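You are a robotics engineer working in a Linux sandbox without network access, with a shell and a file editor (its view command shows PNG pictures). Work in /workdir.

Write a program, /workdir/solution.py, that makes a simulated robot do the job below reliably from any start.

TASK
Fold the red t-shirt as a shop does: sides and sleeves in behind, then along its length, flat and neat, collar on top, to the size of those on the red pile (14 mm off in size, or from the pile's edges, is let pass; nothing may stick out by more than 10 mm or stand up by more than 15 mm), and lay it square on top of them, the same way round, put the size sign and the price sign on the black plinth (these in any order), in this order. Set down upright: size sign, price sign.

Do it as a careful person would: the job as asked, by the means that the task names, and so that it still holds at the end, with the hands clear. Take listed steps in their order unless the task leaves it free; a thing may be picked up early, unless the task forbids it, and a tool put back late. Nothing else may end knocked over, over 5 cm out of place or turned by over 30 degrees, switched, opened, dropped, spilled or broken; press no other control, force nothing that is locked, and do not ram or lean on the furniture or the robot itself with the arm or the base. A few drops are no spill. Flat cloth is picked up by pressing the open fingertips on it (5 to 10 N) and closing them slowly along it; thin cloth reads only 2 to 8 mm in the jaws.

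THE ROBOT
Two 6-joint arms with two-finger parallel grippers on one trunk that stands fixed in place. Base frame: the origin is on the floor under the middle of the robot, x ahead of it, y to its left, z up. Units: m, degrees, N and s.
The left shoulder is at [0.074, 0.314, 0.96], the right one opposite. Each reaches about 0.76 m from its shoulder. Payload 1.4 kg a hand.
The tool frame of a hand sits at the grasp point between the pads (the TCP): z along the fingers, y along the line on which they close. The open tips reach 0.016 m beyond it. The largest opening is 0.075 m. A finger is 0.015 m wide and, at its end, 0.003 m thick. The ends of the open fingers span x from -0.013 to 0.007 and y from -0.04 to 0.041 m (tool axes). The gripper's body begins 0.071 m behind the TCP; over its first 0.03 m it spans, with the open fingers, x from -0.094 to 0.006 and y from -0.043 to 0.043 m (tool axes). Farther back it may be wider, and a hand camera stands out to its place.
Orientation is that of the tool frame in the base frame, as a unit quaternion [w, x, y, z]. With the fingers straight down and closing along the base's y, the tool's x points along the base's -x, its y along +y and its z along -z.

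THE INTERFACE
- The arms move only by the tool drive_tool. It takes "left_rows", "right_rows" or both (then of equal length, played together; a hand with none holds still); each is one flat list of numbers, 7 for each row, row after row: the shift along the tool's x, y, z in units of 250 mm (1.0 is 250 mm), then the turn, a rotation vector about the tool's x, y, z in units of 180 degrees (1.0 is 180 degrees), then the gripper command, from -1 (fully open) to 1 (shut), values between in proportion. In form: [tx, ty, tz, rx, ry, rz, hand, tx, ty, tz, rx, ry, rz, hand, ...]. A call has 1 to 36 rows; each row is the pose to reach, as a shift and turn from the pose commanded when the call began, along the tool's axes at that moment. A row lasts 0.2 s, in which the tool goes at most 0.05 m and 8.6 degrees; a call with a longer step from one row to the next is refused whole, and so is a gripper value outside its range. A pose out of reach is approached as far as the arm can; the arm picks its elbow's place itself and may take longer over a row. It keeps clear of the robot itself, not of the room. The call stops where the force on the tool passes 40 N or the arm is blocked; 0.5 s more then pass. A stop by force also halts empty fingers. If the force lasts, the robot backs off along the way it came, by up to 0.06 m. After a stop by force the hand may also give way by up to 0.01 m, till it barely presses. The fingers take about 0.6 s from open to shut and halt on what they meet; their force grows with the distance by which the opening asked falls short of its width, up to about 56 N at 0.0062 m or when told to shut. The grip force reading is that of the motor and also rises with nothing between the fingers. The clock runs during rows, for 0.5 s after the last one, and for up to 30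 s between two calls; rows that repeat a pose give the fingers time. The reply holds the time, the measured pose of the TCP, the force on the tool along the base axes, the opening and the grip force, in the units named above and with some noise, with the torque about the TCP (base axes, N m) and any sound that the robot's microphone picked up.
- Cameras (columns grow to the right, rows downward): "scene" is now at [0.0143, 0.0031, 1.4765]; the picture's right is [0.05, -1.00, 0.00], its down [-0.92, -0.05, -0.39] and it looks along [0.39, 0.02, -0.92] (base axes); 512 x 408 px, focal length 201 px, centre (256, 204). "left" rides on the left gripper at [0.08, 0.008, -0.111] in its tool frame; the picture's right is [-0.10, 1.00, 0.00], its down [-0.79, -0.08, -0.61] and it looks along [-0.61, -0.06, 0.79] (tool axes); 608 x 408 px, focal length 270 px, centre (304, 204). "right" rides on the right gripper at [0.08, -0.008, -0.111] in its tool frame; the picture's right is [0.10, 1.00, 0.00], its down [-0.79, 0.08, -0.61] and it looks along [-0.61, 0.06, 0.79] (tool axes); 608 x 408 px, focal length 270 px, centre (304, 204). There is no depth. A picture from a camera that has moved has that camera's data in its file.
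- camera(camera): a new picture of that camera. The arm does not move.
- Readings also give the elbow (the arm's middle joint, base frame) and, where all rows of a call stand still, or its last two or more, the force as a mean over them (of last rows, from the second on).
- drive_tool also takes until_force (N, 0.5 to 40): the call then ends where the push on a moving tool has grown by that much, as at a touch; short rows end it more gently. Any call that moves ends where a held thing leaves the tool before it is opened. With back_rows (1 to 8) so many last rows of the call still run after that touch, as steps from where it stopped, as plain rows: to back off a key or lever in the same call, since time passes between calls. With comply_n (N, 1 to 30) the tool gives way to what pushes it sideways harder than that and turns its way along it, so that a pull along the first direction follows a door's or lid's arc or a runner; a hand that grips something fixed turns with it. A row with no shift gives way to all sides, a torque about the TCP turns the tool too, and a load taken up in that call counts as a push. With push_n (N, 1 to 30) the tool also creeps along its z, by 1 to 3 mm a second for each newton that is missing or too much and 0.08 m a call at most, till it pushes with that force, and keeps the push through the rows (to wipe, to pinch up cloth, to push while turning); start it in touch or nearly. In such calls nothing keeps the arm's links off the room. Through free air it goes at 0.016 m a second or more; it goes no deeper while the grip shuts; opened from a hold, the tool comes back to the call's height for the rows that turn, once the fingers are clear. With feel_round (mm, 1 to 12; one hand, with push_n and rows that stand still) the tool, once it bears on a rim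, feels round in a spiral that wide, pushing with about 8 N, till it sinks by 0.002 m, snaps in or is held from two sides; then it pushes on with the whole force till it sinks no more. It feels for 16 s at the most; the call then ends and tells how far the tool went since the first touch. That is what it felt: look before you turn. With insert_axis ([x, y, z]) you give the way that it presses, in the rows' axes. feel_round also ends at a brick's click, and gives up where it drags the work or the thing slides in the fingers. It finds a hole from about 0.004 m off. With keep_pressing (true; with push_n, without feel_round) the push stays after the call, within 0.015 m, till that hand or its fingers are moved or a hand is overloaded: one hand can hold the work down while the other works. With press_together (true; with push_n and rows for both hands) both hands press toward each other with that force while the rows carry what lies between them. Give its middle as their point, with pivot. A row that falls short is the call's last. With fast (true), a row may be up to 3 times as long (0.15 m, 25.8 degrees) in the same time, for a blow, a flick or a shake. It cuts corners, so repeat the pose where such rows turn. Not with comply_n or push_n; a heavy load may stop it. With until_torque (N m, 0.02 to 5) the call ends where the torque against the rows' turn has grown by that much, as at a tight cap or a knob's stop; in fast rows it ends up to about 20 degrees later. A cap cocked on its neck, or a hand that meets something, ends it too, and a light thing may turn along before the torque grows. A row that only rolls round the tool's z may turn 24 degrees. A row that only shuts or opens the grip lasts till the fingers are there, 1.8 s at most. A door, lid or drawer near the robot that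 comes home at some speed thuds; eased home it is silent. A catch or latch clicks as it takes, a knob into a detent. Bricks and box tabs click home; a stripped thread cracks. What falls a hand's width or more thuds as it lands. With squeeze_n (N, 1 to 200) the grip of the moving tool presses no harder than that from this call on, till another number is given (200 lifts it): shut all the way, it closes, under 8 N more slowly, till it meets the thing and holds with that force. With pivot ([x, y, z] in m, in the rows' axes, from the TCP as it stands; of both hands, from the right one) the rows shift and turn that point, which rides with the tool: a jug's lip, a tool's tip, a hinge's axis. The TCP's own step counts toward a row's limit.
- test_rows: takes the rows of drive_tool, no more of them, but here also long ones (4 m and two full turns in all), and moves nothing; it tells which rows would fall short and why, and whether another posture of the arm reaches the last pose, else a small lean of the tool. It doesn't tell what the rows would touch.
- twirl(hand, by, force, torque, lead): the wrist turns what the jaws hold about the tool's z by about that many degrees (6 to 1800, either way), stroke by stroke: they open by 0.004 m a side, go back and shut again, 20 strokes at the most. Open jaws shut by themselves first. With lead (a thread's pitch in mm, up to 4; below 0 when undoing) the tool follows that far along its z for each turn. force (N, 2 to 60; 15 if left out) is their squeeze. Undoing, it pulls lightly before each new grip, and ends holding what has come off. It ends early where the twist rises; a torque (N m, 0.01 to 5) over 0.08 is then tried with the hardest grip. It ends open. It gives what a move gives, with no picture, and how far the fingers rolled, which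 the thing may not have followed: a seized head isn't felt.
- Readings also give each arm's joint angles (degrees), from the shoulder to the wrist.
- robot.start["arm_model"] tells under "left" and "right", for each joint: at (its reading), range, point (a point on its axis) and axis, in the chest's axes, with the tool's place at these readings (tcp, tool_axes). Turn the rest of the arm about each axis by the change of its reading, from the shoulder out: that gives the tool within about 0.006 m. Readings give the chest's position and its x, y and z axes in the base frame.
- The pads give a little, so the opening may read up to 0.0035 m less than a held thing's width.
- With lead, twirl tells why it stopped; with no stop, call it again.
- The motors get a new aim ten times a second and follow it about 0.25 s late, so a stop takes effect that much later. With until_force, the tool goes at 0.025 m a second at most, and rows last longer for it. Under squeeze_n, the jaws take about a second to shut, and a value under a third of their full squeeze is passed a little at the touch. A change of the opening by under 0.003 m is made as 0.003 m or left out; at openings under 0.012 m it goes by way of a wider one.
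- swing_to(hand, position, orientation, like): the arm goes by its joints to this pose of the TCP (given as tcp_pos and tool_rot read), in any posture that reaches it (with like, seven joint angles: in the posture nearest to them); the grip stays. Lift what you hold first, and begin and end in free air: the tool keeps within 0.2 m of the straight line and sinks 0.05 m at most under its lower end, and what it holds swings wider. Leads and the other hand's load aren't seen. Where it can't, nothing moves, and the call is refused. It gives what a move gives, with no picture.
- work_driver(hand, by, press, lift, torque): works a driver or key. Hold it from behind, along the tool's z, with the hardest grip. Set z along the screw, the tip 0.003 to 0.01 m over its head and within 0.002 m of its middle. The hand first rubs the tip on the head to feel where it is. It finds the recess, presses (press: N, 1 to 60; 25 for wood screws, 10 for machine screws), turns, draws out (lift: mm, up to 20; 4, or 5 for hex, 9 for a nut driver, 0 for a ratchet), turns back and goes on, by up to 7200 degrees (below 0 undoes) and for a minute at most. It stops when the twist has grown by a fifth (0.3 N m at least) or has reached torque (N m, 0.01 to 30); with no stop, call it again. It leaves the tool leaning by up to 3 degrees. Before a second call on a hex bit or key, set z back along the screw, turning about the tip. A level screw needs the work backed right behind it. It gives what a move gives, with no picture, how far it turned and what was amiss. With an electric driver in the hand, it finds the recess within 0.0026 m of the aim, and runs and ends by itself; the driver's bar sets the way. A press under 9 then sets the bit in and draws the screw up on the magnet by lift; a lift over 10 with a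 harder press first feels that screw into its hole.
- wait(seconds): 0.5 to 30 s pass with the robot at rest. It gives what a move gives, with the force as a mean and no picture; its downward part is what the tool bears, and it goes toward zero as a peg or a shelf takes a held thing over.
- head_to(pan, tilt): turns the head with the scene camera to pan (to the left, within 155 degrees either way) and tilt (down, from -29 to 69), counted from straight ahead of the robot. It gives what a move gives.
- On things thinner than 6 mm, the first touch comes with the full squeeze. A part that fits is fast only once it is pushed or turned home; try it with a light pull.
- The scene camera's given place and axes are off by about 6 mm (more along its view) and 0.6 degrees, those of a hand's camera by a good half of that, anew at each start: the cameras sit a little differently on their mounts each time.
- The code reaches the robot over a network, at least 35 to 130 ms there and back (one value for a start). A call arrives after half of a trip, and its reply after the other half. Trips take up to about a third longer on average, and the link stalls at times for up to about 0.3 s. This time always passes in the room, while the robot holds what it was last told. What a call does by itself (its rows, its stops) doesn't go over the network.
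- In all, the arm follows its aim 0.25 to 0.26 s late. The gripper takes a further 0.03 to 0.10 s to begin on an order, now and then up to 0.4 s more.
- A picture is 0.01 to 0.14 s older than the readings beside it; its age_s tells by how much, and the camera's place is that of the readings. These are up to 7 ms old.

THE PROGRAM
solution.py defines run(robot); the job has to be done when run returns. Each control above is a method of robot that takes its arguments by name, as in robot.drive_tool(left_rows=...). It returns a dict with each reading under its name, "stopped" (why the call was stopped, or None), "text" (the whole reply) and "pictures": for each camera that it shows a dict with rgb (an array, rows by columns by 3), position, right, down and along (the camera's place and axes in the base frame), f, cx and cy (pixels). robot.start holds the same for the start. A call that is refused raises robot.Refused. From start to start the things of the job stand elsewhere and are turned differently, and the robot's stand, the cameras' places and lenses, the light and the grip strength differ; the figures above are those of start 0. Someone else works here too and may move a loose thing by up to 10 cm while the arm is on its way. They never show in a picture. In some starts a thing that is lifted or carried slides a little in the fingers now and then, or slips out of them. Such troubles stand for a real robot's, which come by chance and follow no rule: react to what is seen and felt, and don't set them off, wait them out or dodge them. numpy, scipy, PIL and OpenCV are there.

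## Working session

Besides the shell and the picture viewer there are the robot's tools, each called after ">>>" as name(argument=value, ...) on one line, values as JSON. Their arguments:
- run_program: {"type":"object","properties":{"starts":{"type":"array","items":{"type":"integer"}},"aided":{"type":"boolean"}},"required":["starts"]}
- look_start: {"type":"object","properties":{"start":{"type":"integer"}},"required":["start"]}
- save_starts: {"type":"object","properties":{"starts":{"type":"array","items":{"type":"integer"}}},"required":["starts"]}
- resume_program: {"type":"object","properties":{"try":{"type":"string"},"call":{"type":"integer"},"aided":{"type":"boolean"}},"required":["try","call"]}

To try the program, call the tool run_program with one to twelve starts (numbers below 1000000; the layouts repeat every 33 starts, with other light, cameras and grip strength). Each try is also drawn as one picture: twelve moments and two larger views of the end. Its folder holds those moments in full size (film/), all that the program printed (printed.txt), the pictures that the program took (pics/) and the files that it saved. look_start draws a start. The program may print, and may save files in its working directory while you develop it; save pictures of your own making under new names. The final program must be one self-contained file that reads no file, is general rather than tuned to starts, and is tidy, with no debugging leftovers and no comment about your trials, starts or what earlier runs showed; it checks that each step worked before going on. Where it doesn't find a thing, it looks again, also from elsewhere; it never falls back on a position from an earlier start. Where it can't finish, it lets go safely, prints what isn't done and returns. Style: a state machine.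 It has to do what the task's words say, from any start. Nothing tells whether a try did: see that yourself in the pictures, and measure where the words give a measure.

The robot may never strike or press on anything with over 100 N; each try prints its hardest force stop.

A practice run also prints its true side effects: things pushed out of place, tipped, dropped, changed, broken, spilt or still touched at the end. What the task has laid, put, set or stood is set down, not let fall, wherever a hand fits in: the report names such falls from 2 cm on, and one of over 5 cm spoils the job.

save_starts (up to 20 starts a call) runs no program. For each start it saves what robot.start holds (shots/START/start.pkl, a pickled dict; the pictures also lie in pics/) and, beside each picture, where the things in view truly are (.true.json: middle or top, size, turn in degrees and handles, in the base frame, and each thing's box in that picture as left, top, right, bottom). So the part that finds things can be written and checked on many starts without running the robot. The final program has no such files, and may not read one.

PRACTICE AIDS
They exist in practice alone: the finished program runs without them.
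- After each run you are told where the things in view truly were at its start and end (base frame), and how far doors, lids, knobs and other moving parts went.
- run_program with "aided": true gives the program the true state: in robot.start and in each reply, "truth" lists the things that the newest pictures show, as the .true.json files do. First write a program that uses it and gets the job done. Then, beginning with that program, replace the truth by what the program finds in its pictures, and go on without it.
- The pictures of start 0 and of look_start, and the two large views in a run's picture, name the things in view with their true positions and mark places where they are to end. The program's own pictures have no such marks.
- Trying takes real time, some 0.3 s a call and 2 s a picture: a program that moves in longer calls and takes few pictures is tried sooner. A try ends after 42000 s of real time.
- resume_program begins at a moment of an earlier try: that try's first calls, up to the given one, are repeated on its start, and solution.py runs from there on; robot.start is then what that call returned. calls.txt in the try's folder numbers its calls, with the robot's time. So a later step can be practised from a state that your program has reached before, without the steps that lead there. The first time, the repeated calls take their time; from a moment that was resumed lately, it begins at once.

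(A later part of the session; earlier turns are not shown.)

View /workdir/dev/m.png

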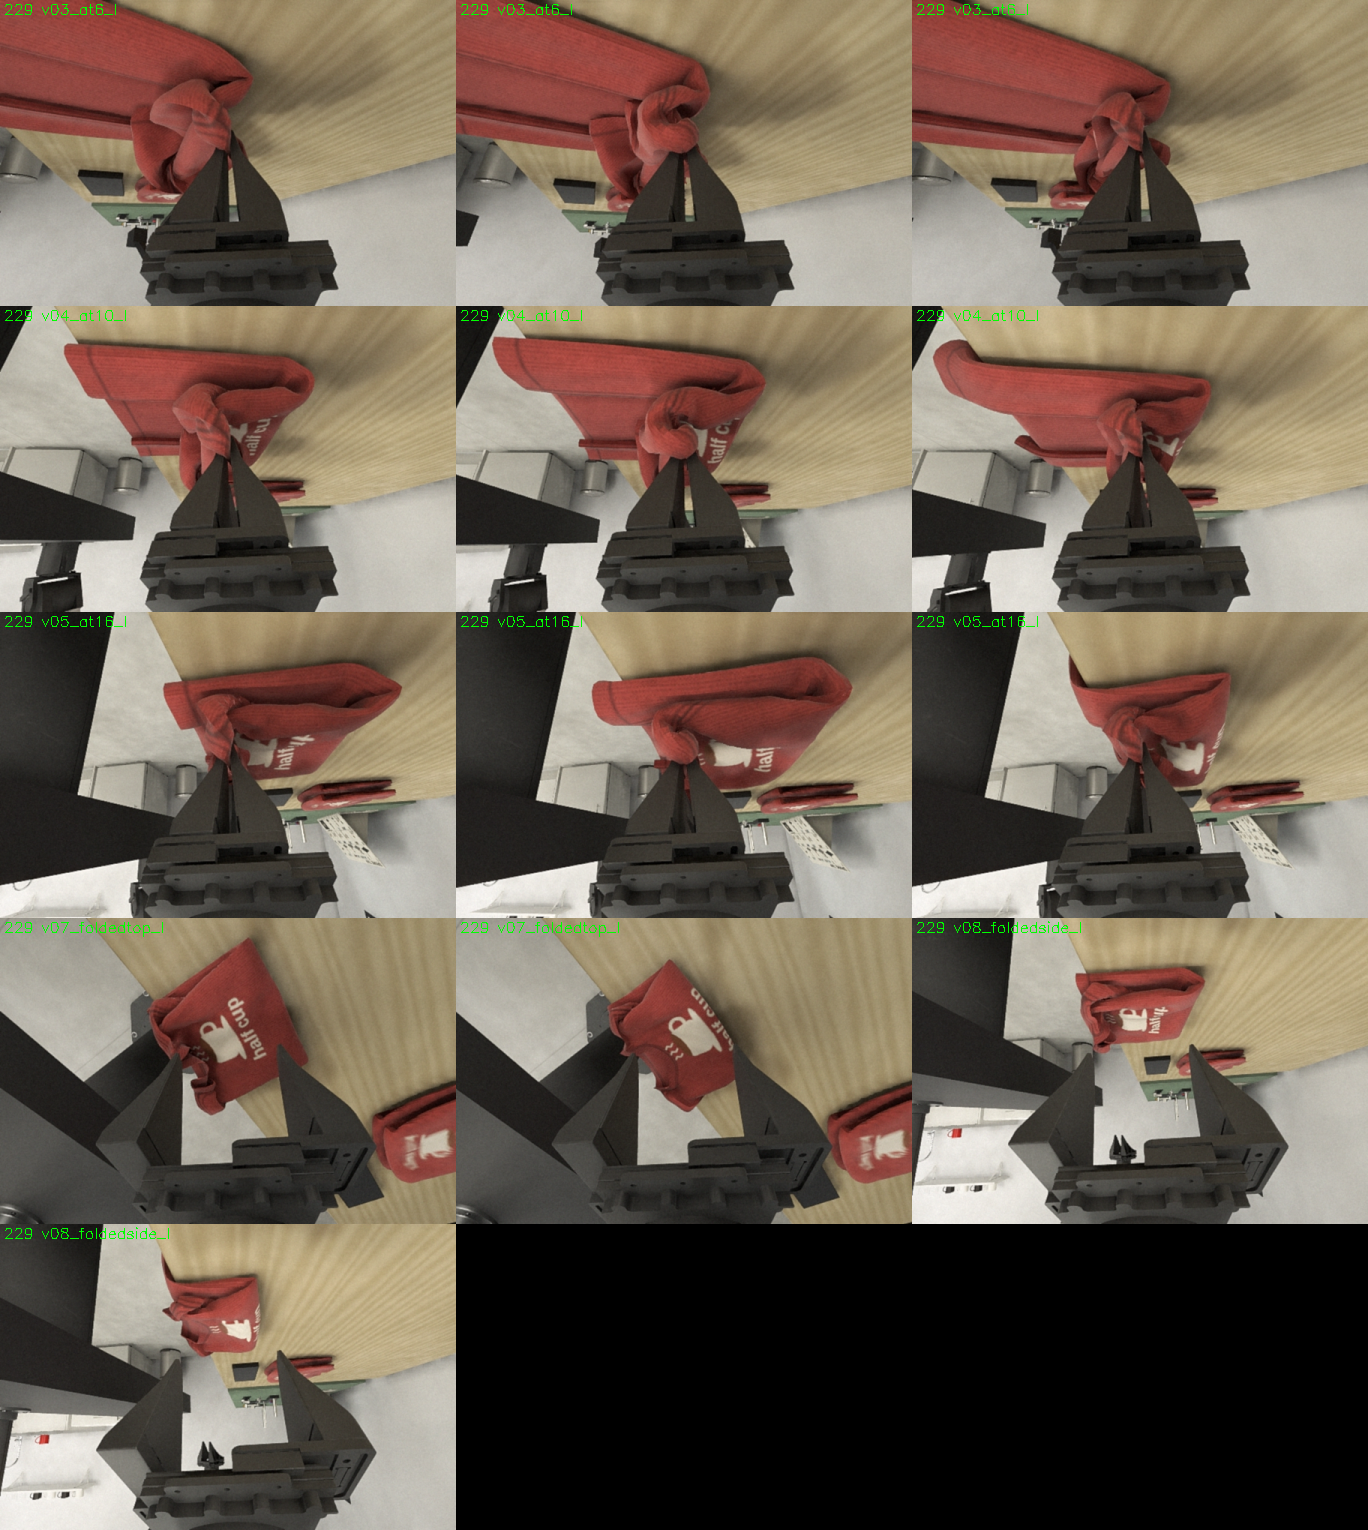

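```bash
cd /workdir; ls runs/011_start49/*.png runs/013_start229/*.png | xargs -n1 basename | tr '\n' ' '; sed -n 1,200p dev/e7.py | grep -nE "VAR|dict\(" | cut -c1-300; grep -E "PROF|slope|truth" runs/013_start229/log.txt | cut -c1-200 | head -40
```

```text
film.png v01_look_s.png v02_look_s.png v03_look_s.png v04_look_s.png v05_look_s.png v06_leftdone_s.png v07_look_s.png v08_look_s.png v09_look_s.png v10_look_s.png v11_look_s.png v12_rightdone_s.png v13_look_s.png v14_strip_l.png v15_hem_r.png v16_look_s.png v17_mid_s.png v18_mid_l.png v19_end_l.png v20_look_s.png v21_folded_s.png v22_side_l.png v23_folded_l.png film.png v01_look_s.png v02_look_s.png v03_look_s.png v04_look_s.png v05_look_s.png v06_leftdone_s.png v07_look_s.png v08_look_s.png v09_look_s.png v10_look_s.png v11_rightdone_s.png v12_look_s.png v13_hem_r.png v14_pulled_s.png v15_end_l.png v16_look_s.png v17_folded_s.png v18_look_s.png v19_folded_l.png v20_side_l.png v21_set_r.png v22_grip_r.png v23_grip_l.png v24_hang_l.png v25_hang_s.png v26_over_l.png v27_over_s.png v28_lay_l.png v29_laid_l.png v30_laid_s.png v31_open_l.png v32_free_l.png v33_onpile_r.png v34_final_s.png 41:SV=[dict(),dict(arc=0.45),dict(bow=0.025),dict(first=(-0.012,0.02))]
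42:VAR=[dict(),dict(arc=0.35),dict(arc=0.9),dict(arc=0.6,arc1=1.0),
43:     dict(arc=0.35,arc1=0.9),dict(opening=0.04),dict(zpull=0.06,arc=0.5),dict(speed=0.22),
44:     dict(arc=0.2,zend=0.035),dict(zend=0.045,sweep=0.03),dict(pull=0.26,arc=0.4),dict(arc=0.75,sweep=0.016)]
54:        strip=fold_length(arms,strip,**VAR[k%12])
   truth [0.511, 0.035, 0.742] top 0.755 [[0.326, -0.094, 0.742], [0.333, 0.175, 0.744], [0.602, 0.231, 0.749], [0.591, -0.176, 0.742]] [0.669, 0.032, 0.742]
   truth [0.507, 0.02, 0.745] top 0.779 [[0.326, -0.094, 0.742], [0.334, 0.17, 0.753], [0.591, 0.06, 0.774], [0.593, -0.175, 0.742]] [0.667, 0.034, 0.742]
  PROF held           L  130  117  104  nan   82  nan  nan | R  135  134  134  134  nan  nan  122 | W  265  252  238  nan  nan  nan  nan
   slope -0.284 surplus -12.5 scatter 1.7 [-12.2075  20.06  ]
   truth [0.508, 0.018, 0.745] top 0.78 [[0.326, -0.094, 0.742], [0.328, 0.129, 0.755], [0.604, 0.059, 0.774], [0.593, -0.175, 0.742]] [0.667, 0.034, 0.742]
  PROF held           L  101   97   92   87   81  nan  nan | R  135  134  134  134  nan  nan  122 | W  235  231  226  221  nan  nan  nan
   slope -0.105 surplus -2.2 scatter 0.7 [-0.7298 19.2885]
   truth [0.511, 0.017, 0.745] top 0.775 [[0.326, -0.093, 0.742], [0.332, 0.088, 0.749], [0.617, 0.063, 0.771], [0.593, -0.175, 0.742]] [0.669, 0.033, 0.742]
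  PROF held           L   83   82   81   81   80  nan  nan | R  134  134  133  133  nan  nan  124 | W  217  216  214  214  nan  nan  nan
   slope -0.027 surplus -3.5 scatter 0.6 [11.3114 20.6347]
   truth [0.512, 0.016, 0.745] top 0.775 [[0.326, -0.092, 0.742], [0.335, 0.087, 0.748], [0.619, 0.063, 0.77], [0.593, -0.175, 0.741]] [0.67, 0.032, 0.742]
  PROF held           L   83   82   81   81   81  nan  nan | R  133  133  133  133  nan  nan  126 | W  216  215  214  214  nan  nan  nan
   slope -0.018 surplus -2.5 scatter 0.6 [14.0129 20.1042]
   truth [0.511, 0.015, 0.745] top 0.774 [[0.326, -0.092, 0.742], [0.334, 0.088, 0.75], [0.613, 0.025, 0.755], [0.593, -0.175, 0.742]] [0.67, 0.032, 0.742]
  PROF leftdone       L   84   83   82   81   80   76   77 | R  133  133  133  133  nan  nan  126 | W  217  216  215  214  nan  nan  203
   truth [0.511, 0.01, 0.745] top 0.773 [[0.322, -0.092, 0.742], [0.336, 0.087, 0.75], [0.613, 0.018, 0.753], [0.58, -0.175, 0.745]] [0.669, 0.019, 0.742]
   truth [0.509, 0.027, 0.748] top 0.784 [[0.321, -0.054, 0.757], [0.336, 0.087, 0.75], [0.613, 0.018, 0.753], [0.598, 0.005, 0.778]] [0.669, 0.019, 0.742]
  PROF held           L   83   83   82   82   81   79   78 | R  108  101   94  nan   77  nan  nan | W  191  184  176  nan  158  nan  nan
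   slope -0.168 surplus -7.7 scatter 0.7 [-11.6832  21.4428]
   truth [0.51, 0.028, 0.748] top 0.784 [[0.323, -0.023, 0.752], [0.336, 0.087, 0.75], [0.613, 0.018, 0.753], [0.607, 0.005, 0.778]] [0.669, 0.019, 0.742]
  PROF held           L   84   83   82   82   81   80   76 | R   92   89   84  nan   77  nan  nan | W  176  172  166  nan  159  nan  nan
   slope -0.124 surplus -12.0 scatter 1.0 [-0.7343 20.8163]
   truth [0.513, 0.03, 0.748] top 0.784 [[0.332, 0.015, 0.751], [0.336, 0.087, 0.75], [0.615, 0.019, 0.753], [0.617, 0.002, 0.779]] [0.669, 0.019, 0.742]
  PROF held           L   83   82   82   82   82   80   75 | R   75   75   77  nan   78  nan  nan | W  158  158  159  nan  160  nan  nan
   slope 0.009 surplus -1.4 scatter 0.8 [10.7058 19.0018]
   truth [0.512, 0.031, 0.748] top 0.778 [[0.333, 0.014, 0.755], [0.336, 0.087, 0.75], [0.612, 0.018, 0.752], [0.607, 0.047, 0.766]] [0.669, 0.019, 0.742]
  PROF rightdone      L   83   82   82   82   82   80   75 | R   77   78   79   80   76   71   73 | W  160  160  161  162  158  151  148
   truth [0.512, 0.031, 0.748] top 0.778 [[0.333, 0.014, 0.755], [0.336, 0.087, 0.75], [0.612, 0.018, 0.752], [0.607, 0.047, 0.766]] [0.669, 0.019, 0.742]
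   truth [0.366, 0.04, 0.748] top 0.779 [[0.21, 0.027, 0.775], [0.208, 0.086, 0.77], [0.467, 0.028, 0.753], [0.462, 0.056, 0.766]] [0.524, 0.03, 0.743]
   truth [0.43, 0.036, 0.754] top 0.788 [[0.478, 0.007, 0.788], [0.472, 0.073, 0.782], [0.468, 0.027, 0.748], [0.464, 0.055, 0.749]] [0.524, 0.03, 0.743]
   fold at 179.8 slope -0.050 scatter 1.9
   truth [0.433, 0.036, 0.753] top 0.774 [[0.516, 0.0, 0.748], [0.508, 0.064, 0.747], [0.469, 0.028, 0.748], [0.465, 0.056, 0.75]] [0.526, 0.029, 0.742]
  PROF folded         L  nan  nan  nan   54   79   81   81 | R  nan  nan  nan  nan   82   81   81 | W  nan  nan  nan  nan  160  162  162
   truth [0.433, 0.036, 0.753] top 0.774 [[0.516, 0.0, 0.748], [0.508, 0.064, 0.747], [0.469, 0.028, 0.748], [0.465, 0.056, 0.75]] [0.526, 0.029, 0.742]
package fold 180.4 slope -0.046 mid -1.9
   truth [0.433, 0.036, 0.753] top 0.775 [[0.515, -0.002, 0.75], [0.508, 0.064, 0.747], [0.468, 0.028, 0.747], [0.464, 0.055, 0.75]] [0.526, 0.029, 0.742]
   truth [0.548, -0.303, 0.87] top 0.982 [[0.49, -0.281, 0.811], [0.506, -0.358, 0.813], [0.575, -0.274, 0.781], [0.53, -0.31, 0.805]] [0.548, -0.296, 0.786]
   truth [0.527, -0.305, 0.805] top 0.858 [[0.496, -0.279, 0.781], [0.494, -0.365, 0.782], [0.577, -0.274, 0.781], [0.531, -0.302, 0.783]] [0.548, -0.301, 0.782]
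   truth [0.536, -0.307, 0.803] top 0.858 [[0.498, -0.279, 0.781], [0.495, -0.365, 0.782], [0.576, -0.274, 0.781], [0.533, -0.302, 0.782]] [0.549, -0.301, 0.782]
```

```bash
cd /workdir; ls; ls src dev runs; wc -l src/*.py; cat src/a_geom.py src/d_arms.py
```

```text
__pycache__
dev
pics
runs
shots
solution.py
src
start0
dev:
b.sh
cal.py
cal2.py
cal3.py
cal4.py
counter
dbg.py
e1.py
e10.py
e11.py
e12.py
e13.py
e14.py
e15.py
e16.py
e17.py
e2.py
e3.py
e4.py
e5.py
e6.py
e7.py
e8.py
e9.py
fake.py
g.sh
h11.py
h12.py
h14.py
h15.py
h16.py
h17.py
h9.py
handerr.py
kin.py
l2.py
lib0.py
list.py
lv.py
m.png
m2.png
mont.py
o.sh
ortho.py
p.sh
piles.py
prep.pkl
t1.py
t2.py
t3.py
tips.py
tmpl.py
v.py
views.pkl

runs:
002_start1
004_start0
005_start2
006_start10
006_start15
006_start2
006_start29
007_start10
007_start2
007_start29
008_start10
008_start12
008_start15
008_start2
008_start27
008_start29
008_start3
008_start30
009_start115
009_start148
009_start16
009_start181
009_start214
009_start247
009_start280
009_start313
009_start346
009_start379
009_start49
009_start82
010_start115
010_start148
010_start16
010_start181
010_start214
010_start247
010_start280
010_start313
010_start346
010_start379
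010_start49
010_start82
011_start115
011_start148
011_start16
011_start181
011_start214
011_start247
011_start280
011_start313
011_start346
011_start379
011_start49
011_start82
012_start130
012_start163
012_start196
012_start229
012_start262
012_start295
012_start31
012_start328
012_start361
012_start394
012_start64
012_start97
013_start130
013_start163
013_start196
013_start229
013_start262
013_start295
013_start31
013_start328
013_start361
013_start394
013_start64
013_start97
014_start229
015_start229
016_start229
017_start229
018_start229
019_start229
020_start229
021_start229
022_start229
023_start229
024_start229
025_start229
026_start229
027_start229
028_start229
029_start229
030_start229

src:
a_geom.py
b_view.py
b_view2.py
c_cal.py
d_arms.py
e_fold.py
  157 src/a_geom.py
  165 src/b_view.py
   85 src/b_view2.py
  133 src/c_cal.py
  142 src/d_arms.py
  108 src/e_fold.py
  790 total
import cv2
import numpy as np
from scipy import ndimage, optimize, spatial, stats
from scipy.spatial.transform import Rotation

# ---------------------------------------------------------------- geometry

HANDS = ("left", "right")
SIGN = {"left": 1, "right": -1}
UP = np.array([0.0, 0.0, 1.0])
TABLE = 0.74  # height of the table top in the calibrated frame
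TIP = np.array([0.003, 0.0, 0.016])  # middle of the fingertips, tool frame
FULL_OPEN = 0.075
UPPER_ARM, FOREARM, WRIST, HAND, FINGER_OFFSET = 0.264, 0.2522, 0.074, 0.1663, 0.044
ELBOW_OFFSET = 13.76


class Failed(Exception):
    """A step did not work."""


def vec(*values):
    return np.array(values, float)


def unit(v):
    return v / np.linalg.norm(v)


def wrap(angle, period=360):
    return (angle + period / 2) % period - period / 2


def bearing(v):
    return np.degrees(np.arctan2(v[1], v[0]))


def turn(axis, degrees):
    return Rotation.from_euler(axis, degrees, degrees=True).as_matrix()


def exp_turn(rotvec):
    return Rotation.from_rotvec(rotvec).as_matrix()


def log_turn(matrix):
    return Rotation.from_matrix(matrix).as_rotvec()


def attitude(yaw, tilt=0.0, side=0.0):
    """Fingers down and closing across the heading `yaw`, leaning ahead by `tilt` and to the left by `side`."""
    return turn("z", yaw) @ turn("y", -tilt) @ turn("x", side) @ np.diag([-1.0, 1.0, -1.0])


class Frame:
    """A place and a heading on the table: u runs along the heading, v to its left."""

    def __init__(self, origin, yaw):
        self.origin = vec(origin[0], origin[1], TABLE)
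        self.yaw = yaw
        self.axes = turn("z", yaw)

    def at(self, u, v, z=0.0):
        return self.origin + self.axes @ vec(u, v, z)

    def local(self, points):
        return (np.asarray(points)[..., :2] - self.origin[:2]) @ self.axes[:2, :2]

    def world(self, points):
        return np.asarray(points) @ self.axes[:2, :2].T + self.origin[:2]

    def moved(self, u, v, yaw=0.0):
        return Frame(self.at(u, v), self.yaw + yaw)


def arm_base(hand):
    return vec(0.06, 0.3 * SIGN[hand], 0.9602)


class Posture:
    """The arm's elbow-up posture for a pose of the TCP."""

    def __init__(self, hand, pos, rot):
        self.pos, self.rot, self.base = pos, rot, arm_base(hand)
        fingers = rot[:, 2]
        self.cuff = pos - HAND * fingers - FINGER_OFFSET * rot[:, 0]
        swing = bearing(self.cuff - self.base)
        out, self.across, _ = turn("z", swing).T
        pitch = np.arctan2(fingers[2], fingers @ out)
        link = out * np.cos(pitch) + UP * np.sin(pitch)
        self.wrist = self.cuff - WRIST * link
        self.shoulder = self.base + 0.02 * out
        ahead, above = (self.wrist - self.shoulder) @ out, self.wrist[2] - self.shoulder[2]
        span = np.hypot(ahead, above)
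        bend = np.arccos(np.clip((span**2 - UPPER_ARM**2 - FOREARM**2) / (2 * UPPER_ARM * FOREARM), -1, 1))
        rise = np.arctan2(above, ahead) + np.arctan2(FOREARM * np.sin(bend), UPPER_ARM + FOREARM * np.cos(bend))
        self.elbow = self.shoulder + UPPER_ARM * (out * np.cos(rise) + UP * np.sin(rise))
        self.pivot = np.cross(self.across, link)
        roll = np.arctan2(rot[:, 0] @ np.cross(fingers, self.pivot), rot[:, 0] @ self.pivot)
        sway = np.arcsin(np.clip(fingers @ self.across, -1, 1))
        lean, fold = 90 - np.degrees(rise), np.degrees(bend) + ELBOW_OFFSET
        self.joints = vec(swing, lean, fold, 90 - lean - fold - np.degrees(pitch), np.degrees(sway), np.degrees(roll))
        self.slack = UPPER_ARM + FOREARM - span

    def reachable(self, slack=0.012):
        return self.slack >= slack and bool(np.all(np.abs(self.joints) <= (140, 112, 168, 84, 75, 113)))

    def error_model(self):
        """How the true pose (shift, turn) follows from joint offsets, sag under gravity and a shift of the base."""
        axes = np.array([UP, self.across, self.across, self.across, -self.pivot, self.rot[:, 2]])
        points = np.array([self.base, self.shoulder, self.elbow, self.wrist, self.cuff, self.cuff])
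        jacobian = np.vstack([np.cross(axes, self.pos - points).T, axes.T])
        centres = [(self.shoulder + self.elbow) / 2, (self.elbow + self.wrist) / 2, (self.wrist + self.cuff) / 2,
                   self.cuff + 0.06 * self.rot[:, 2]]
        masses = (1.3, 1.0, 0.45, 1.1)
        load = [sum(m * axes[j] @ np.cross(c - points[j], -9.8 * UP) for c, m in zip(centres[j - 1:], masses[j - 1:]))
                for j in range(1, 5)]
        return np.hstack([jacobian, jacobian[:, 1:5] * load / (10, 5, 1, 0.3), np.eye(6)[:, :3]])


def forward(hand, joints):
    """The pose of the TCP for the joint angles of a Posture."""
    swing, lean, fold, pitch, sway, roll = joints
    rot = turn("z", swing)
    pos = arm_base(hand) + 0.02 * rot[:, 0]
    for angle, length in ((lean, UPPER_ARM), (fold - ELBOW_OFFSET, FOREARM), (pitch + ELBOW_OFFSET, WRIST)):
        rot = rot @ turn("y", angle)
        pos = pos + length * rot[:, 2]
    rot = rot @ turn("x", -sway) @ turn("z", roll)
    return pos + rot @ vec(FINGER_OFFSET, 0, HAND), rot


def reachable(hand, tip, rot, slack=0.012):
    return Posture(hand, tip - rot @ TIP, rot).reachable(slack)


def lean_to_reach(hand, tip, rot, axis=None, most=50, slack=0.014):
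    """`rot` leaned as little as needed to reach `tip`: about `axis`, or else straight away from the shoulder."""
    away = np.cross(unit((tip - arm_base(hand)) * (1, 1, 0)), UP)
    axis = away if axis is None else axis * np.sign(axis @ away)
    for angle in np.radians(np.arange(0, most + 0.1, 0.5)):
        leaned = exp_turn(axis * angle) @ rot
        if reachable(hand, tip, leaned, slack):
            return leaned
    raise Failed(f"the {hand} hand can't reach {np.round(tip, 2)}")


def polygon_offsets(points, polygon):
    """Each point's signed offset from the nearest side of a polygon, that side's normal, and the distance."""
    sides = np.roll(polygon, -1, 0) - polygon
    rel = points[:, None] - polygon
    rel = rel - np.clip((rel * sides).sum(-1) / (sides**2).sum(-1), 0, 1)[..., None] * sides
    nearest = np.linalg.norm(rel, axis=-1).argmin(1)
    rel = rel[np.arange(len(points)), nearest]
    normals = (sides[:, ::-1] * (-1, 1) / np.linalg.norm(sides, axis=1, keepdims=True))[nearest]
    return (rel * normals).sum(1), normals, np.linalg.norm(rel, axis=1)


# ---------------------------------------------------------------- arms

ROW_SECONDS, ROW_SHIFT, ROW_TURN, MAX_ROWS = 0.2, 0.045, 7.5, 36
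PARK = vec(65, 15, 85, 78, 0, 0)


class Arms:
    """Moves the fingertips in the calibrated frame."""

    def __init__(self, robot):
        self.robot = robot
        self.calibration = Calibration()
        self.reading = robot.wait(seconds=0.5)
        self.aim = {hand: self.read_pose(hand) for hand in HANDS}
        self.opening = {hand: self.width(hand) for hand in HANDS}

    def read_pose(self, hand):
        w, x, y, z = self.reading[hand + "_tool_rot"]
        return np.array(self.reading[hand + "_tcp_pos"], float), Rotation.from_quat([x, y, z, w]).as_matrix()

    def width(self, hand):
        return self.reading[hand + "_gripper_width"]

    def tip(self, hand, pose=None):
        """Where the fingertips are, and the tool's attitude."""
        pos, rot = self.calibration.to_true(hand, *(pose or self.read_pose(hand)))
        return pos + rot @ TIP, rot

    def target(self, hand):
        """Where the fingertips were last sent."""
        return self.tip(hand, self.aim[hand])

    def shot(self, camera):
        view = View(self.robot.camera(camera=camera)["pictures"][camera])
        return camera, view, None if camera == "scene" else self.read_pose(camera)

    def look(self, camera):
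        return self.calibration.view(*self.shot(camera))

    def play(self, rows, **options):
        """Plays each hand's rows of (position, attitude, opening), given as the readings count them."""
        for first in range(0, len(next(iter(rows.values()))), MAX_ROWS):
            arguments = {}
            for hand, own in rows.items():
                part, (start, axes) = own[first:first + MAX_ROWS], self.aim[hand]
                arguments[hand + "_rows"] = np.concatenate(
                    [np.r_[(pos - start) @ axes / 0.25, log_turn(axes.T @ rot) / np.pi,
                           np.clip(1 - 2 * opening / FULL_OPEN, -1, 1)] for pos, rot, opening in part]).tolist()
                self.aim[hand], self.opening[hand] = part[-1][:2], part[-1][2]
            self.reading = self.robot.drive_tool(**arguments, **options)
            if self.reading["stopped"] or not all(self.arrived(hand) for hand in rows):
                self.aim.update({hand: self.read_pose(hand) for hand in rows})
                return False
        return True

    def arrived(self, hand):
        """Whether the hand is near its aim, after some time to catch up."""
        for _ in range(3):
            (pos, rot), (aim, axes) = self.read_pose(hand), self.aim[hand]
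            if np.linalg.norm(pos - aim) < 0.02 and np.linalg.norm(log_turn(rot.T @ axes)) < 0.12:
                return True
            self.reading = self.robot.wait(seconds=0.5)
        return False

    def follow(self, paths, opening=None, speed=0.15, **options):
        """Takes each hand's fingertips straight through poses of (tip, attitude); the opening changes on the way."""
        stations = {hand: [self.aim[hand]] + [self.calibration.to_read(hand, tip - rot @ TIP, rot) for tip, rot in path]
                    for hand, path in paths.items()}
        legs = {hand: [(pos, rot, to - pos, log_turn(rot.T @ to_rot)) for (pos, rot), (to, to_rot) in zip(own, own[1:])]
                for hand, own in stations.items()}
        counts = np.ceil(np.max([[max(np.linalg.norm(shift) / min(speed * ROW_SECONDS, ROW_SHIFT),
                                      np.degrees(np.linalg.norm(twist)) / ROW_TURN, 1) for _, _, shift, twist in own]
                                 for own in legs.values()], axis=0))
        rows = {}
        for hand, own in legs.items():
            poses = [(pos + shift * f, rot @ exp_turn(twist * f))
                     for (pos, rot, shift, twist), count in zip(own, counts) for f in np.arange(1, count + 1) / count]
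            first = self.opening[hand]
            openings = np.linspace(first, first if opening is None else opening, len(poses) + 1)[1:]
            rows[hand] = [(*pose, width) for pose, width in zip(poses, openings)]
        return self.play(rows, **options)

    def move(self, hand, tip, rot=None, **options):
        return self.follow({hand: [(tip, self.target(hand)[1] if rot is None else rot)]}, **options)

    def shift(self, steps, **options):
        """Moves each hand by its step, leaning it where the arm is too short."""
        paths = {}
        for hand, step in steps.items():
            tip, rot = self.target(hand)
            tips = [tip + step * f for f in np.linspace(0, 1, int(np.linalg.norm(step) / 0.03) + 2)[1:]]
            paths[hand] = [(t, lean_to_reach(hand, t, rot)) for t in tips]
        longest = max(map(len, paths.values()))
        return self.follow({hand: path + path[-1:] * (longest - len(path)) for hand, path in paths.items()}, **options)

    def trim(self, hand, tip, within=0.0015, **options):
        """Takes out what the soft joints fall short of `tip`."""
        for _ in range(3):
            miss = tip - self.tip(hand)[0]
            if np.linalg.norm(miss) < within:
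                break
            self.move(hand, self.target(hand)[0] + np.clip(miss, -0.006, 0.006), **options)

    def grip(self, hands, opening, rows=1, **options):
        return self.play({hand: [(*self.aim[hand], opening)] * rows for hand in hands}, **options)

    def height(self, hand):
        return self.tip(hand)[0][2] - TABLE

    def rise(self, hands, height, **options):
        """Lifts the fingertips to `height` over the table."""
        return self.shift({hand: UP * max(height - self.height(hand), 0) for hand in hands}, **options)

    def swing(self, hand, joints, opening=None):
        """Goes to a posture by the joints, keeping above the things on the table."""
        start = Posture(hand, *self.aim[hand]).joints
        ends = [self.aim[hand][0][2], forward(hand, joints)[0][2]]
        for count in range(2, 200):
            fractions = np.linspace(0, 1, count)
            poses = []
            for f in (fractions + 0.5 - 0.5 * np.cos(np.pi * fractions)) / 2:
                posture = start + (joints - start) * f
                while forward(hand, posture)[0][2] < min(min(ends) + 0.1 * np.sin(np.pi * f), TABLE + 0.16) - 0.002:
                    posture[1] -= 0.25
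                poses.append(forward(hand, posture))
            if all(np.linalg.norm(a[0] - b[0]) < ROW_SHIFT and np.degrees(np.linalg.norm(log_turn(a[1].T @ b[1])))
                   < ROW_TURN for a, b in zip(poses, poses[1:])):
                break
        opening = self.opening[hand] if opening is None else opening
        if not self.play({hand: [(*pose, opening) for pose in poses[1:]]}):
            raise Failed(f"the {hand} arm was stopped on its way")

    def travel(self, hand, tip, rot, opening=None):
        posture = Posture(hand, *self.calibration.to_read(hand, tip - rot @ TIP, rot))
        if not posture.reachable(0.005):
            raise Failed(f"the {hand} hand can't reach {np.round(tip, 2)}")
        self.swing(hand, posture.joints, opening)

    def park(self, hand):
        self.swing(hand, PARK * (SIGN[hand], 1, 1, 1, 1, 1))
```

```bash
cd /workdir; cat src/e_fold.py dev/dbg.py dev/b.sh
```

```text
# ---------------------------------------------------------------- folding

CUFF_LOW, CUFF_TOP = HALF_SHIRT[2], HALF_SHIRT[3]
CUFF_SLANT = bearing(CUFF_TOP - CUFF_LOW)
PINCH_OPENING = 0.03
HOLDS = 0.001  # the jaws read more than this with cloth between them
FOLD_EDGE = 0.005  # height of a fold's outermost line


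def strip_outline(width):
    half = np.vstack([[(0, width / 2), (np.interp(width / 2, (0.0545, 0.1145), (0.3444, 0.3183)), width / 2)],
                      HALF_SHIRT[7:]])
    return np.vstack([half, [(0.341, 0)], half[::-1] * (1, -1)])


def fit_line(along, across):
    """Slope and offset of the line through most of the points, and the scatter of them all about it."""
    if len(along) < 8:
        raise Failed("an edge of the t-shirt is hidden")
    slope, offset = stats.siegelslopes(across, along)
    return slope, offset, np.percentile(np.abs(across - slope * along - offset), 85)


def side_line(local, sign, span=(0.012, 0.15)):
    on_side = (local[:, 0] > span[0]) & (local[:, 0] < span[1]) & (np.abs(sign * local[:, 1] - 0.1) < 0.06)
    return fit_line(local[on_side, 0], sign * local[on_side, 1])


def least_tilt(hand, tip, yaw, slack=0.016):
    for tilt in range(48):
        if reachable(hand, tip, attitude(yaw, tilt), slack):
            return tilt
    raise Failed(f"the {hand} hand can't reach {np.round(tip, 2)}")


def pinch(arms, grips, opening=PINCH_OPENING, depth=0.007):
    """Sets one fingertip on the cloth and one beside its edge, and draws the outer one to the inner one.

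    Each hand's grip is a point on the edge, the direction into the cloth and the hand's attitude.
    """
    middles = {hand: edge + inward * (opening / 2 - 0.004) for hand, (edge, inward, _) in grips.items()}
    for hand, (_, _, rot) in grips.items():
        arms.travel(hand, middles[hand] + 0.05 * UP, rot, opening)
    for height, speed in ((0.008, 0.08), (-depth, 0.03)):
        arms.follow({hand: [(middles[hand] + height * UP, rot)] for hand, (_, _, rot) in grips.items()}, speed=speed)
    arms.play({hand: [(arms.aim[hand][0] + inward * opening / 2 * min(1.2 * shut, 1), arms.aim[hand][1],
                       opening * (1 - shut)) for shut in (0.18, 0.36, 0.54, 0.7, 1, 1)]
               for hand, (_, inward, _) in grips.items()})
    return all(arms.width(hand) > HOLDS for hand in grips)


def fold_side(arms, shirt, hand, width, arc=0.55, bow=0.015, first=(-0.012, 0.02), sweep=0.012, eyaw=-CUFF_SLANT):
    """Folds the hand's side over by its sleeve, till the shirt is `width` wide."""
    sign = SIGN[hand]
    cuff = shirt.at(*(CUFF_LOW + 0.3 * (CUFF_TOP - CUFF_LOW)) * (1, sign))
    yaw = shirt.yaw + sign * CUFF_SLANT
    rot = attitude(yaw, least_tilt(hand, cuff + 0.05 * UP, yaw))
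    if not pinch(arms, {hand: (cuff, -sign * rot[:, 1], rot)}):
        raise Failed("pinch")

    def unmoved(local):
        own = sign * local[:, 1]
        return ((local[:, 0] < 0.004) | ((own > 0.12) & (local[:, 0] < 0.15))
                | ((own < 0.05) & (local[:, 0] > 0.33) & (own > -0.05))
                | ((own < 0.05) & off_cuffs(local) & (width > 0.2)))

    view = arms.look("scene")
    shirt = fit_outline(view.lift(view.cloth_edges(), CLOTH), shirt, SHIRT, unmoved, (0.005, 0.002, 0.002))[0]
    u, v = shirt.local(arms.tip(hand)[0]) * (1, sign)
    radius = v - WIDTH / 2
    goal = vec(u + first[0], WIDTH / 2 - radius + first[1])
    poses, tilt = [], least_tilt(hand, cuff, yaw)
    for share in np.linspace(0, 1, 13)[1:]:
        over, up = (1 - np.cos(np.pi * share)) / 2, np.sin(np.pi * share)
        tip = shirt.at(u + (goal[0] - u) * share - bow * up, sign * (v + (goal[1] - v) * over),
                       arc * radius * up + 0.018 * share)
        yaw = shirt.yaw + sign * (CUFF_SLANT + (eyaw - CUFF_SLANT) * over)
        tilt = max(tilt, least_tilt(hand, tip, yaw, 0.016 + 0.012 * share))
        poses.append((tip, attitude(yaw, tilt)))
    arms.follow({hand: poses}, speed=0.1)
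    rot = poses[-1][1]

    for _ in range(4):
        view = arms.look("scene")
        local = shirt.local(view.lift(view.cloth_edges(), FOLD_EDGE))
        own, other = side_line(local, sign), side_line(local, -sign)
        slope, surplus = own[0] + other[0] - 0.01, own[1] + other[1] + 0.25 * (own[0] + other[0]) - width
        profile(arms, shirt, 'held', v=view); log('   slope %.3f surplus %.1f scatter %.1f' % (slope, surplus * 1000, own[2] * 1000), (shirt.local(arms.tip(hand)[0]) * (1, sign) - (u, WIDTH / 2 - radius)) * 1000)
        if own[2] > 0.004:
            raise Failed("the side did not turn over down to the hem")
        step = vec(np.clip(-0.14 * slope, -0.004, 0.012), np.clip(-1.5 * surplus, -0.025, 0))
        if np.abs(step).max() < 0.003:
            break
        tip = arms.target(hand)[0] + shirt.axes @ vec(step[0], sign * step[1], 0)
        rot = lean_to_reach(hand, tip, rot, rot[:, 1])
        arms.move(hand, tip, rot, speed=0.04)
    smooth_out(arms, (hand,), -sign * rot[:, 1], sweep, 0.06)
    return shirt


def smooth_out(arms, hands, direction, height, stroke):
    """Lets go and brushes on over the cloth, which lays the pinched edge flat."""
    arms.shift({hand: UP * (height - arms.height(hand)) for hand in hands}, opening=PINCH_OPENING)
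    for _ in range(2):
        arms.shift({hand: UP * np.clip(height - arms.height(hand), -0.004, 0.004) + direction * stroke / 2
                    for hand in hands}, speed=0.06)
    arms.rise(hands, 0.09)

# ======== development aids
import time, pickle
np.set_printoptions(precision=4,suppress=True,linewidth=170)
T0=time.time()
LOG=open('log.txt','w',buffering=1)
def log(*a): LOG.write(' '.join(str(x) for x in a)+'\n')
_play=Arms.play
NC=[0]; TEXT=[]
class Spy:
    def __init__(s,r): s.r=r
    def __getattr__(s,k):
        f=getattr(s.r,k)
        if k in('start','Refused'): return f
        def g(**kw):
            NC[0]+=1; r=f(**kw)
            if k=='drive_tool': TEXT.append(r['text'])
            return r
        return g
_init=Arms.__init__
def init(self,robot): _init(self,Spy(robot))
Arms.__init__=init
def play(self,rows,**o):
    TEXT.clear(); ok=_play(self,rows,**o); l=self.reading
    extra=[x[:250] for x in '\n'.join(TEXT).split('\n') if x and not x.startswith(('left_','right_','chest','head','t:','left joints','right joints'))]
    for hand,rr in rows.items():
        want=rr[-1][0]; tip,R=self.tip(hand)
        log(f"  #{NC[0]} t={l['t']} {hand[0]} n={len(rr)} tip={((tip-UP*TABLE)*1000).round(1)} d={((self.read_pose(hand)[0]-want)*1000).round(0)} z={R[:,2].round(2)} F={l[hand+'_force']} w={l[hand+'_gripper_width']*1000:.1f} gf={l[hand+'_finger_force']} wall={time.time()-T0:.0f}",o or '',extra or '','' if ok else 'NOTOK')
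    return ok
Arms.play=play
_shot=Arms.shot
NS=[0]
def snap(arms,cam,name):
    r=arms.robot.camera(camera=cam); v=arms.calibration.view(cam,View(r['pictures'][cam]),None if cam=='scene' else arms.read_pose(cam))
    keep(v,cam,name); arms.truth={t['name']:t for t in r.get('truth') or []}
    if cam=='scene' and 'red t-shirt' in arms.truth:
        t=arms.truth['red t-shirt']; log('   truth',t['centre'],'top',t['top_z'],t['own_corners'],t['neck'])
    return v
def keep(v,cam,name):
    import json
    NS[0]+=1; f='v%02d_%s_%s'%(NS[0],name,cam[0]); cv2.imwrite(f+'.png',v.rgb[:,:,::-1])
    json.dump(dict(position=v.origin.tolist(),right=v.axes[:,0].tolist(),down=v.axes[:,1].tolist(),along=v.axes[:,2].tolist(),f=v.focal,cx=v.centre[0]+.5,cy=v.centre[1]+.5),open(f+'.json','w'))
    log('  pic',f)
def fr(F): return '(%.4f %.4f %.1f)'%(F.origin[0],F.origin[1],F.yaw)
def dump_cal(c): return repr({k:{h:[round(float(x),5) for x in v] for h,v in d.items()} for k,d in (('arm',c.arm),('mount',c.mount))})
def load_cal(arms,d):
    arms.calibration.arm={h:np.array(v) for h,v in d['arm'].items()}; arms.calibration.mount={h:np.array(v) for h,v in d['mount'].items()}
def calibrate(robot,n=8):
    arms=Arms(robot)
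    for h in HANDS: arms.park(h)
    arms.reading=arms.robot.head_to(pan=-5,tilt=58)
    shots=[arms.shot('scene')]; shirt=find_open_shirt(shots[0][1]); log('shirt0',fr(shirt))
    for h in HANDS:
        for p in survey_poses(h,shirt,n):
            arms.swing(h,p.joints,FULL_OPEN); shots.append(arms.shot(h))
        arms.park(h)
    arms.shots=shots
    shirt,sh=arms.calibration.fit(shots,shirt); log('shirt',fr(shirt),sh.round(2)); log('CAL',dump_cal(arms.calibration))
    return arms,shirt

import os
STARTS=[[0.2837, 0.5717, 0.9529, 0.2706, -0.0386, 0.9528], [0.2627, 0.465, 0.9527, 0.3092, -0.1258, 0.9528], [0.3018, 0.2535, 0.9526, 0.271, -0.038, 0.9523], [0.2418, 0.484, 0.9947, 0.3116, -0.1209, 0.9526], [0.2962, 0.5597, 0.9504, 0.3238, -0.0749, 0.9528], [0.3171, 0.2347, 0.9523, 0.2691, -0.0476, 0.9525], [0.2754, 0.446, 0.9517, 0.3596, -0.1631, 0.9527], [0.2704, 0.4466, 0.9771, 0.2535, -0.1001, 1.0156], [0.2689, 0.4486, 0.9746, 0.3356, -0.2083, 0.9916], [0.3613, 0.1593, 0.9524, 0.3097, -0.1227, 0.9523], [0.259, 0.4713, 0.9524, 0.3106, -0.1197, 0.9532], [0.2043, 0.5155, 1.0173, 0.2682, -0.053, 0.99], [0.1956, 0.523, 1.0189, 0.2735, -0.0126, 0.9526], [0.2599, 0.4667, 0.9851, 0.3187, -0.099, 0.9529], [0.3405, 0.5087, 0.9516, 0.2848, -0.1738, 1.0223], [0.2995, 0.1465, 1.0016, 0.2629, -0.0734, 0.9819], [0.3204, 0.2309, 0.9893, 0.2701, -0.0404, 0.9529], [0.3212, 0.2297, 0.989, 0.3132, -0.1143, 0.9528], [0.3161, 0.1073, 0.9526, 0.2579, -0.0879, 1.0172], [0.3075, 0.1316, 0.9526, 0.358, -0.1664, 0.9526], [0.2822, 0.4315, 1.0134, 0.3285, -0.2192, 0.9525], [0.2898, 0.1653, 0.9863, 0.2643, -0.0722, 1.0041], [0.3475, 0.1863, 0.9525, 0.3227, -0.0891, 0.9526], [0.3438, 0.1928, 0.9527, 0.3213, -0.0862, 0.9531], [0.239, 0.486, 1.0262, 0.2658, -0.0683, 0.9903], [0.2748, 0.4418, 1.0188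, 0.3802, -0.2326, 0.9527], [0.3633, 0.4701, 0.9503, 0.306, -0.2498, 1.0243], [0.3579, 0.3735, 0.9525, 0.273, -0.0185, 0.9849], [0.3171, 0.1026, 0.9527, 0.349, -0.1812, 0.9528], [0.2882, 0.1679, 0.9993, 0.3263, -0.0739, 0.9526], [0.2307, 0.4991, 0.9758, 0.2691, -0.0456, 0.9523], [0.2215, 0.5039, 0.9752, 0.2713, -0.0271, 0.9526], [0.1927, 0.522, 1.0281, 0.2721, -0.0238, 0.9528]]
def layout(robot):
    p=np.r_[robot.start['left_tcp_pos'],robot.start['right_tcp_pos']]
    return int(np.argmin(np.linalg.norm(np.array(STARTS)-p,axis=1)))
def number(): return int(os.getcwd().split('start')[-1])
def sideview(arms,hand,aim,yaw,name,dist=0.13,h=0.045):
    tip=aim-turn('z',yaw)[:,0]*dist+UP*h; rot=attitude(yaw,47)
    arms.travel(hand,tip+UP*0.07,rot,FULL_OPEN); arms.move(hand,tip,rot); v=snap(arms,hand,name); arms.move(hand,tip+UP*0.07,rot); return v

def profile(arms,shirt,name,cam='scene',v=None):
    v=v or snap(arms,cam,name); l=shirt.local(v.lift(v.cloth_edges(),0.005)); out=[]
    for s in (1,-1):
        row=[]
        for u in (0.02,0.07,0.12,0.17,0.22,0.27,0.31):
            m=(np.abs(l[:,0]-u)<0.012)&(l[:,1]*s>0.04)&(l[:,1]*s<0.16)
            row.append(np.median(l[m,1]*s)*1000 if m.sum()>2 else np.nan)
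        out.append(row)
    out=np.array(out); f=lambda r:' '.join('%4.0f'%x for x in r)
    log('  PROF %-14s'%name,'L',f(out[0]),'| R',f(out[1]),'| W',f(out.sum(0)))
def look(self,cam): return snap(self,cam,'look')
Arms.look=look

def truth_frames(arms,shirt):
    true=Frame((0.3275,0.0375),-3.1)
    pile=Frame(shirt.at(*true.local(vec(0.522,-0.304))),-6+shirt.yaw-true.yaw); log('pile',fr(pile)); return pile

def resumed(robot,logfile):
    arms=Arms(robot)
    for line in open('/workdir/runs/'+logfile+'/log.txt'):
        if line.startswith('CAL'): load_cal(arms,eval(line[4:]))
    for h in HANDS: arms.aim[h]=forward(h,PARK*(SIGN[h],1,1,1,1,1))
    return arms
def counter():
    try: k=int(open('/workdir/dev/counter').read())
    except Exception: k=0
    open('/workdir/dev/counter','w').write(str(k+1)); return k
#!/bin/sh
cd /workdir; cat src/[a-x]_*.py dev/dbg.py "$@" > solution.py; python3 -m py_compile solution.py && echo built
```

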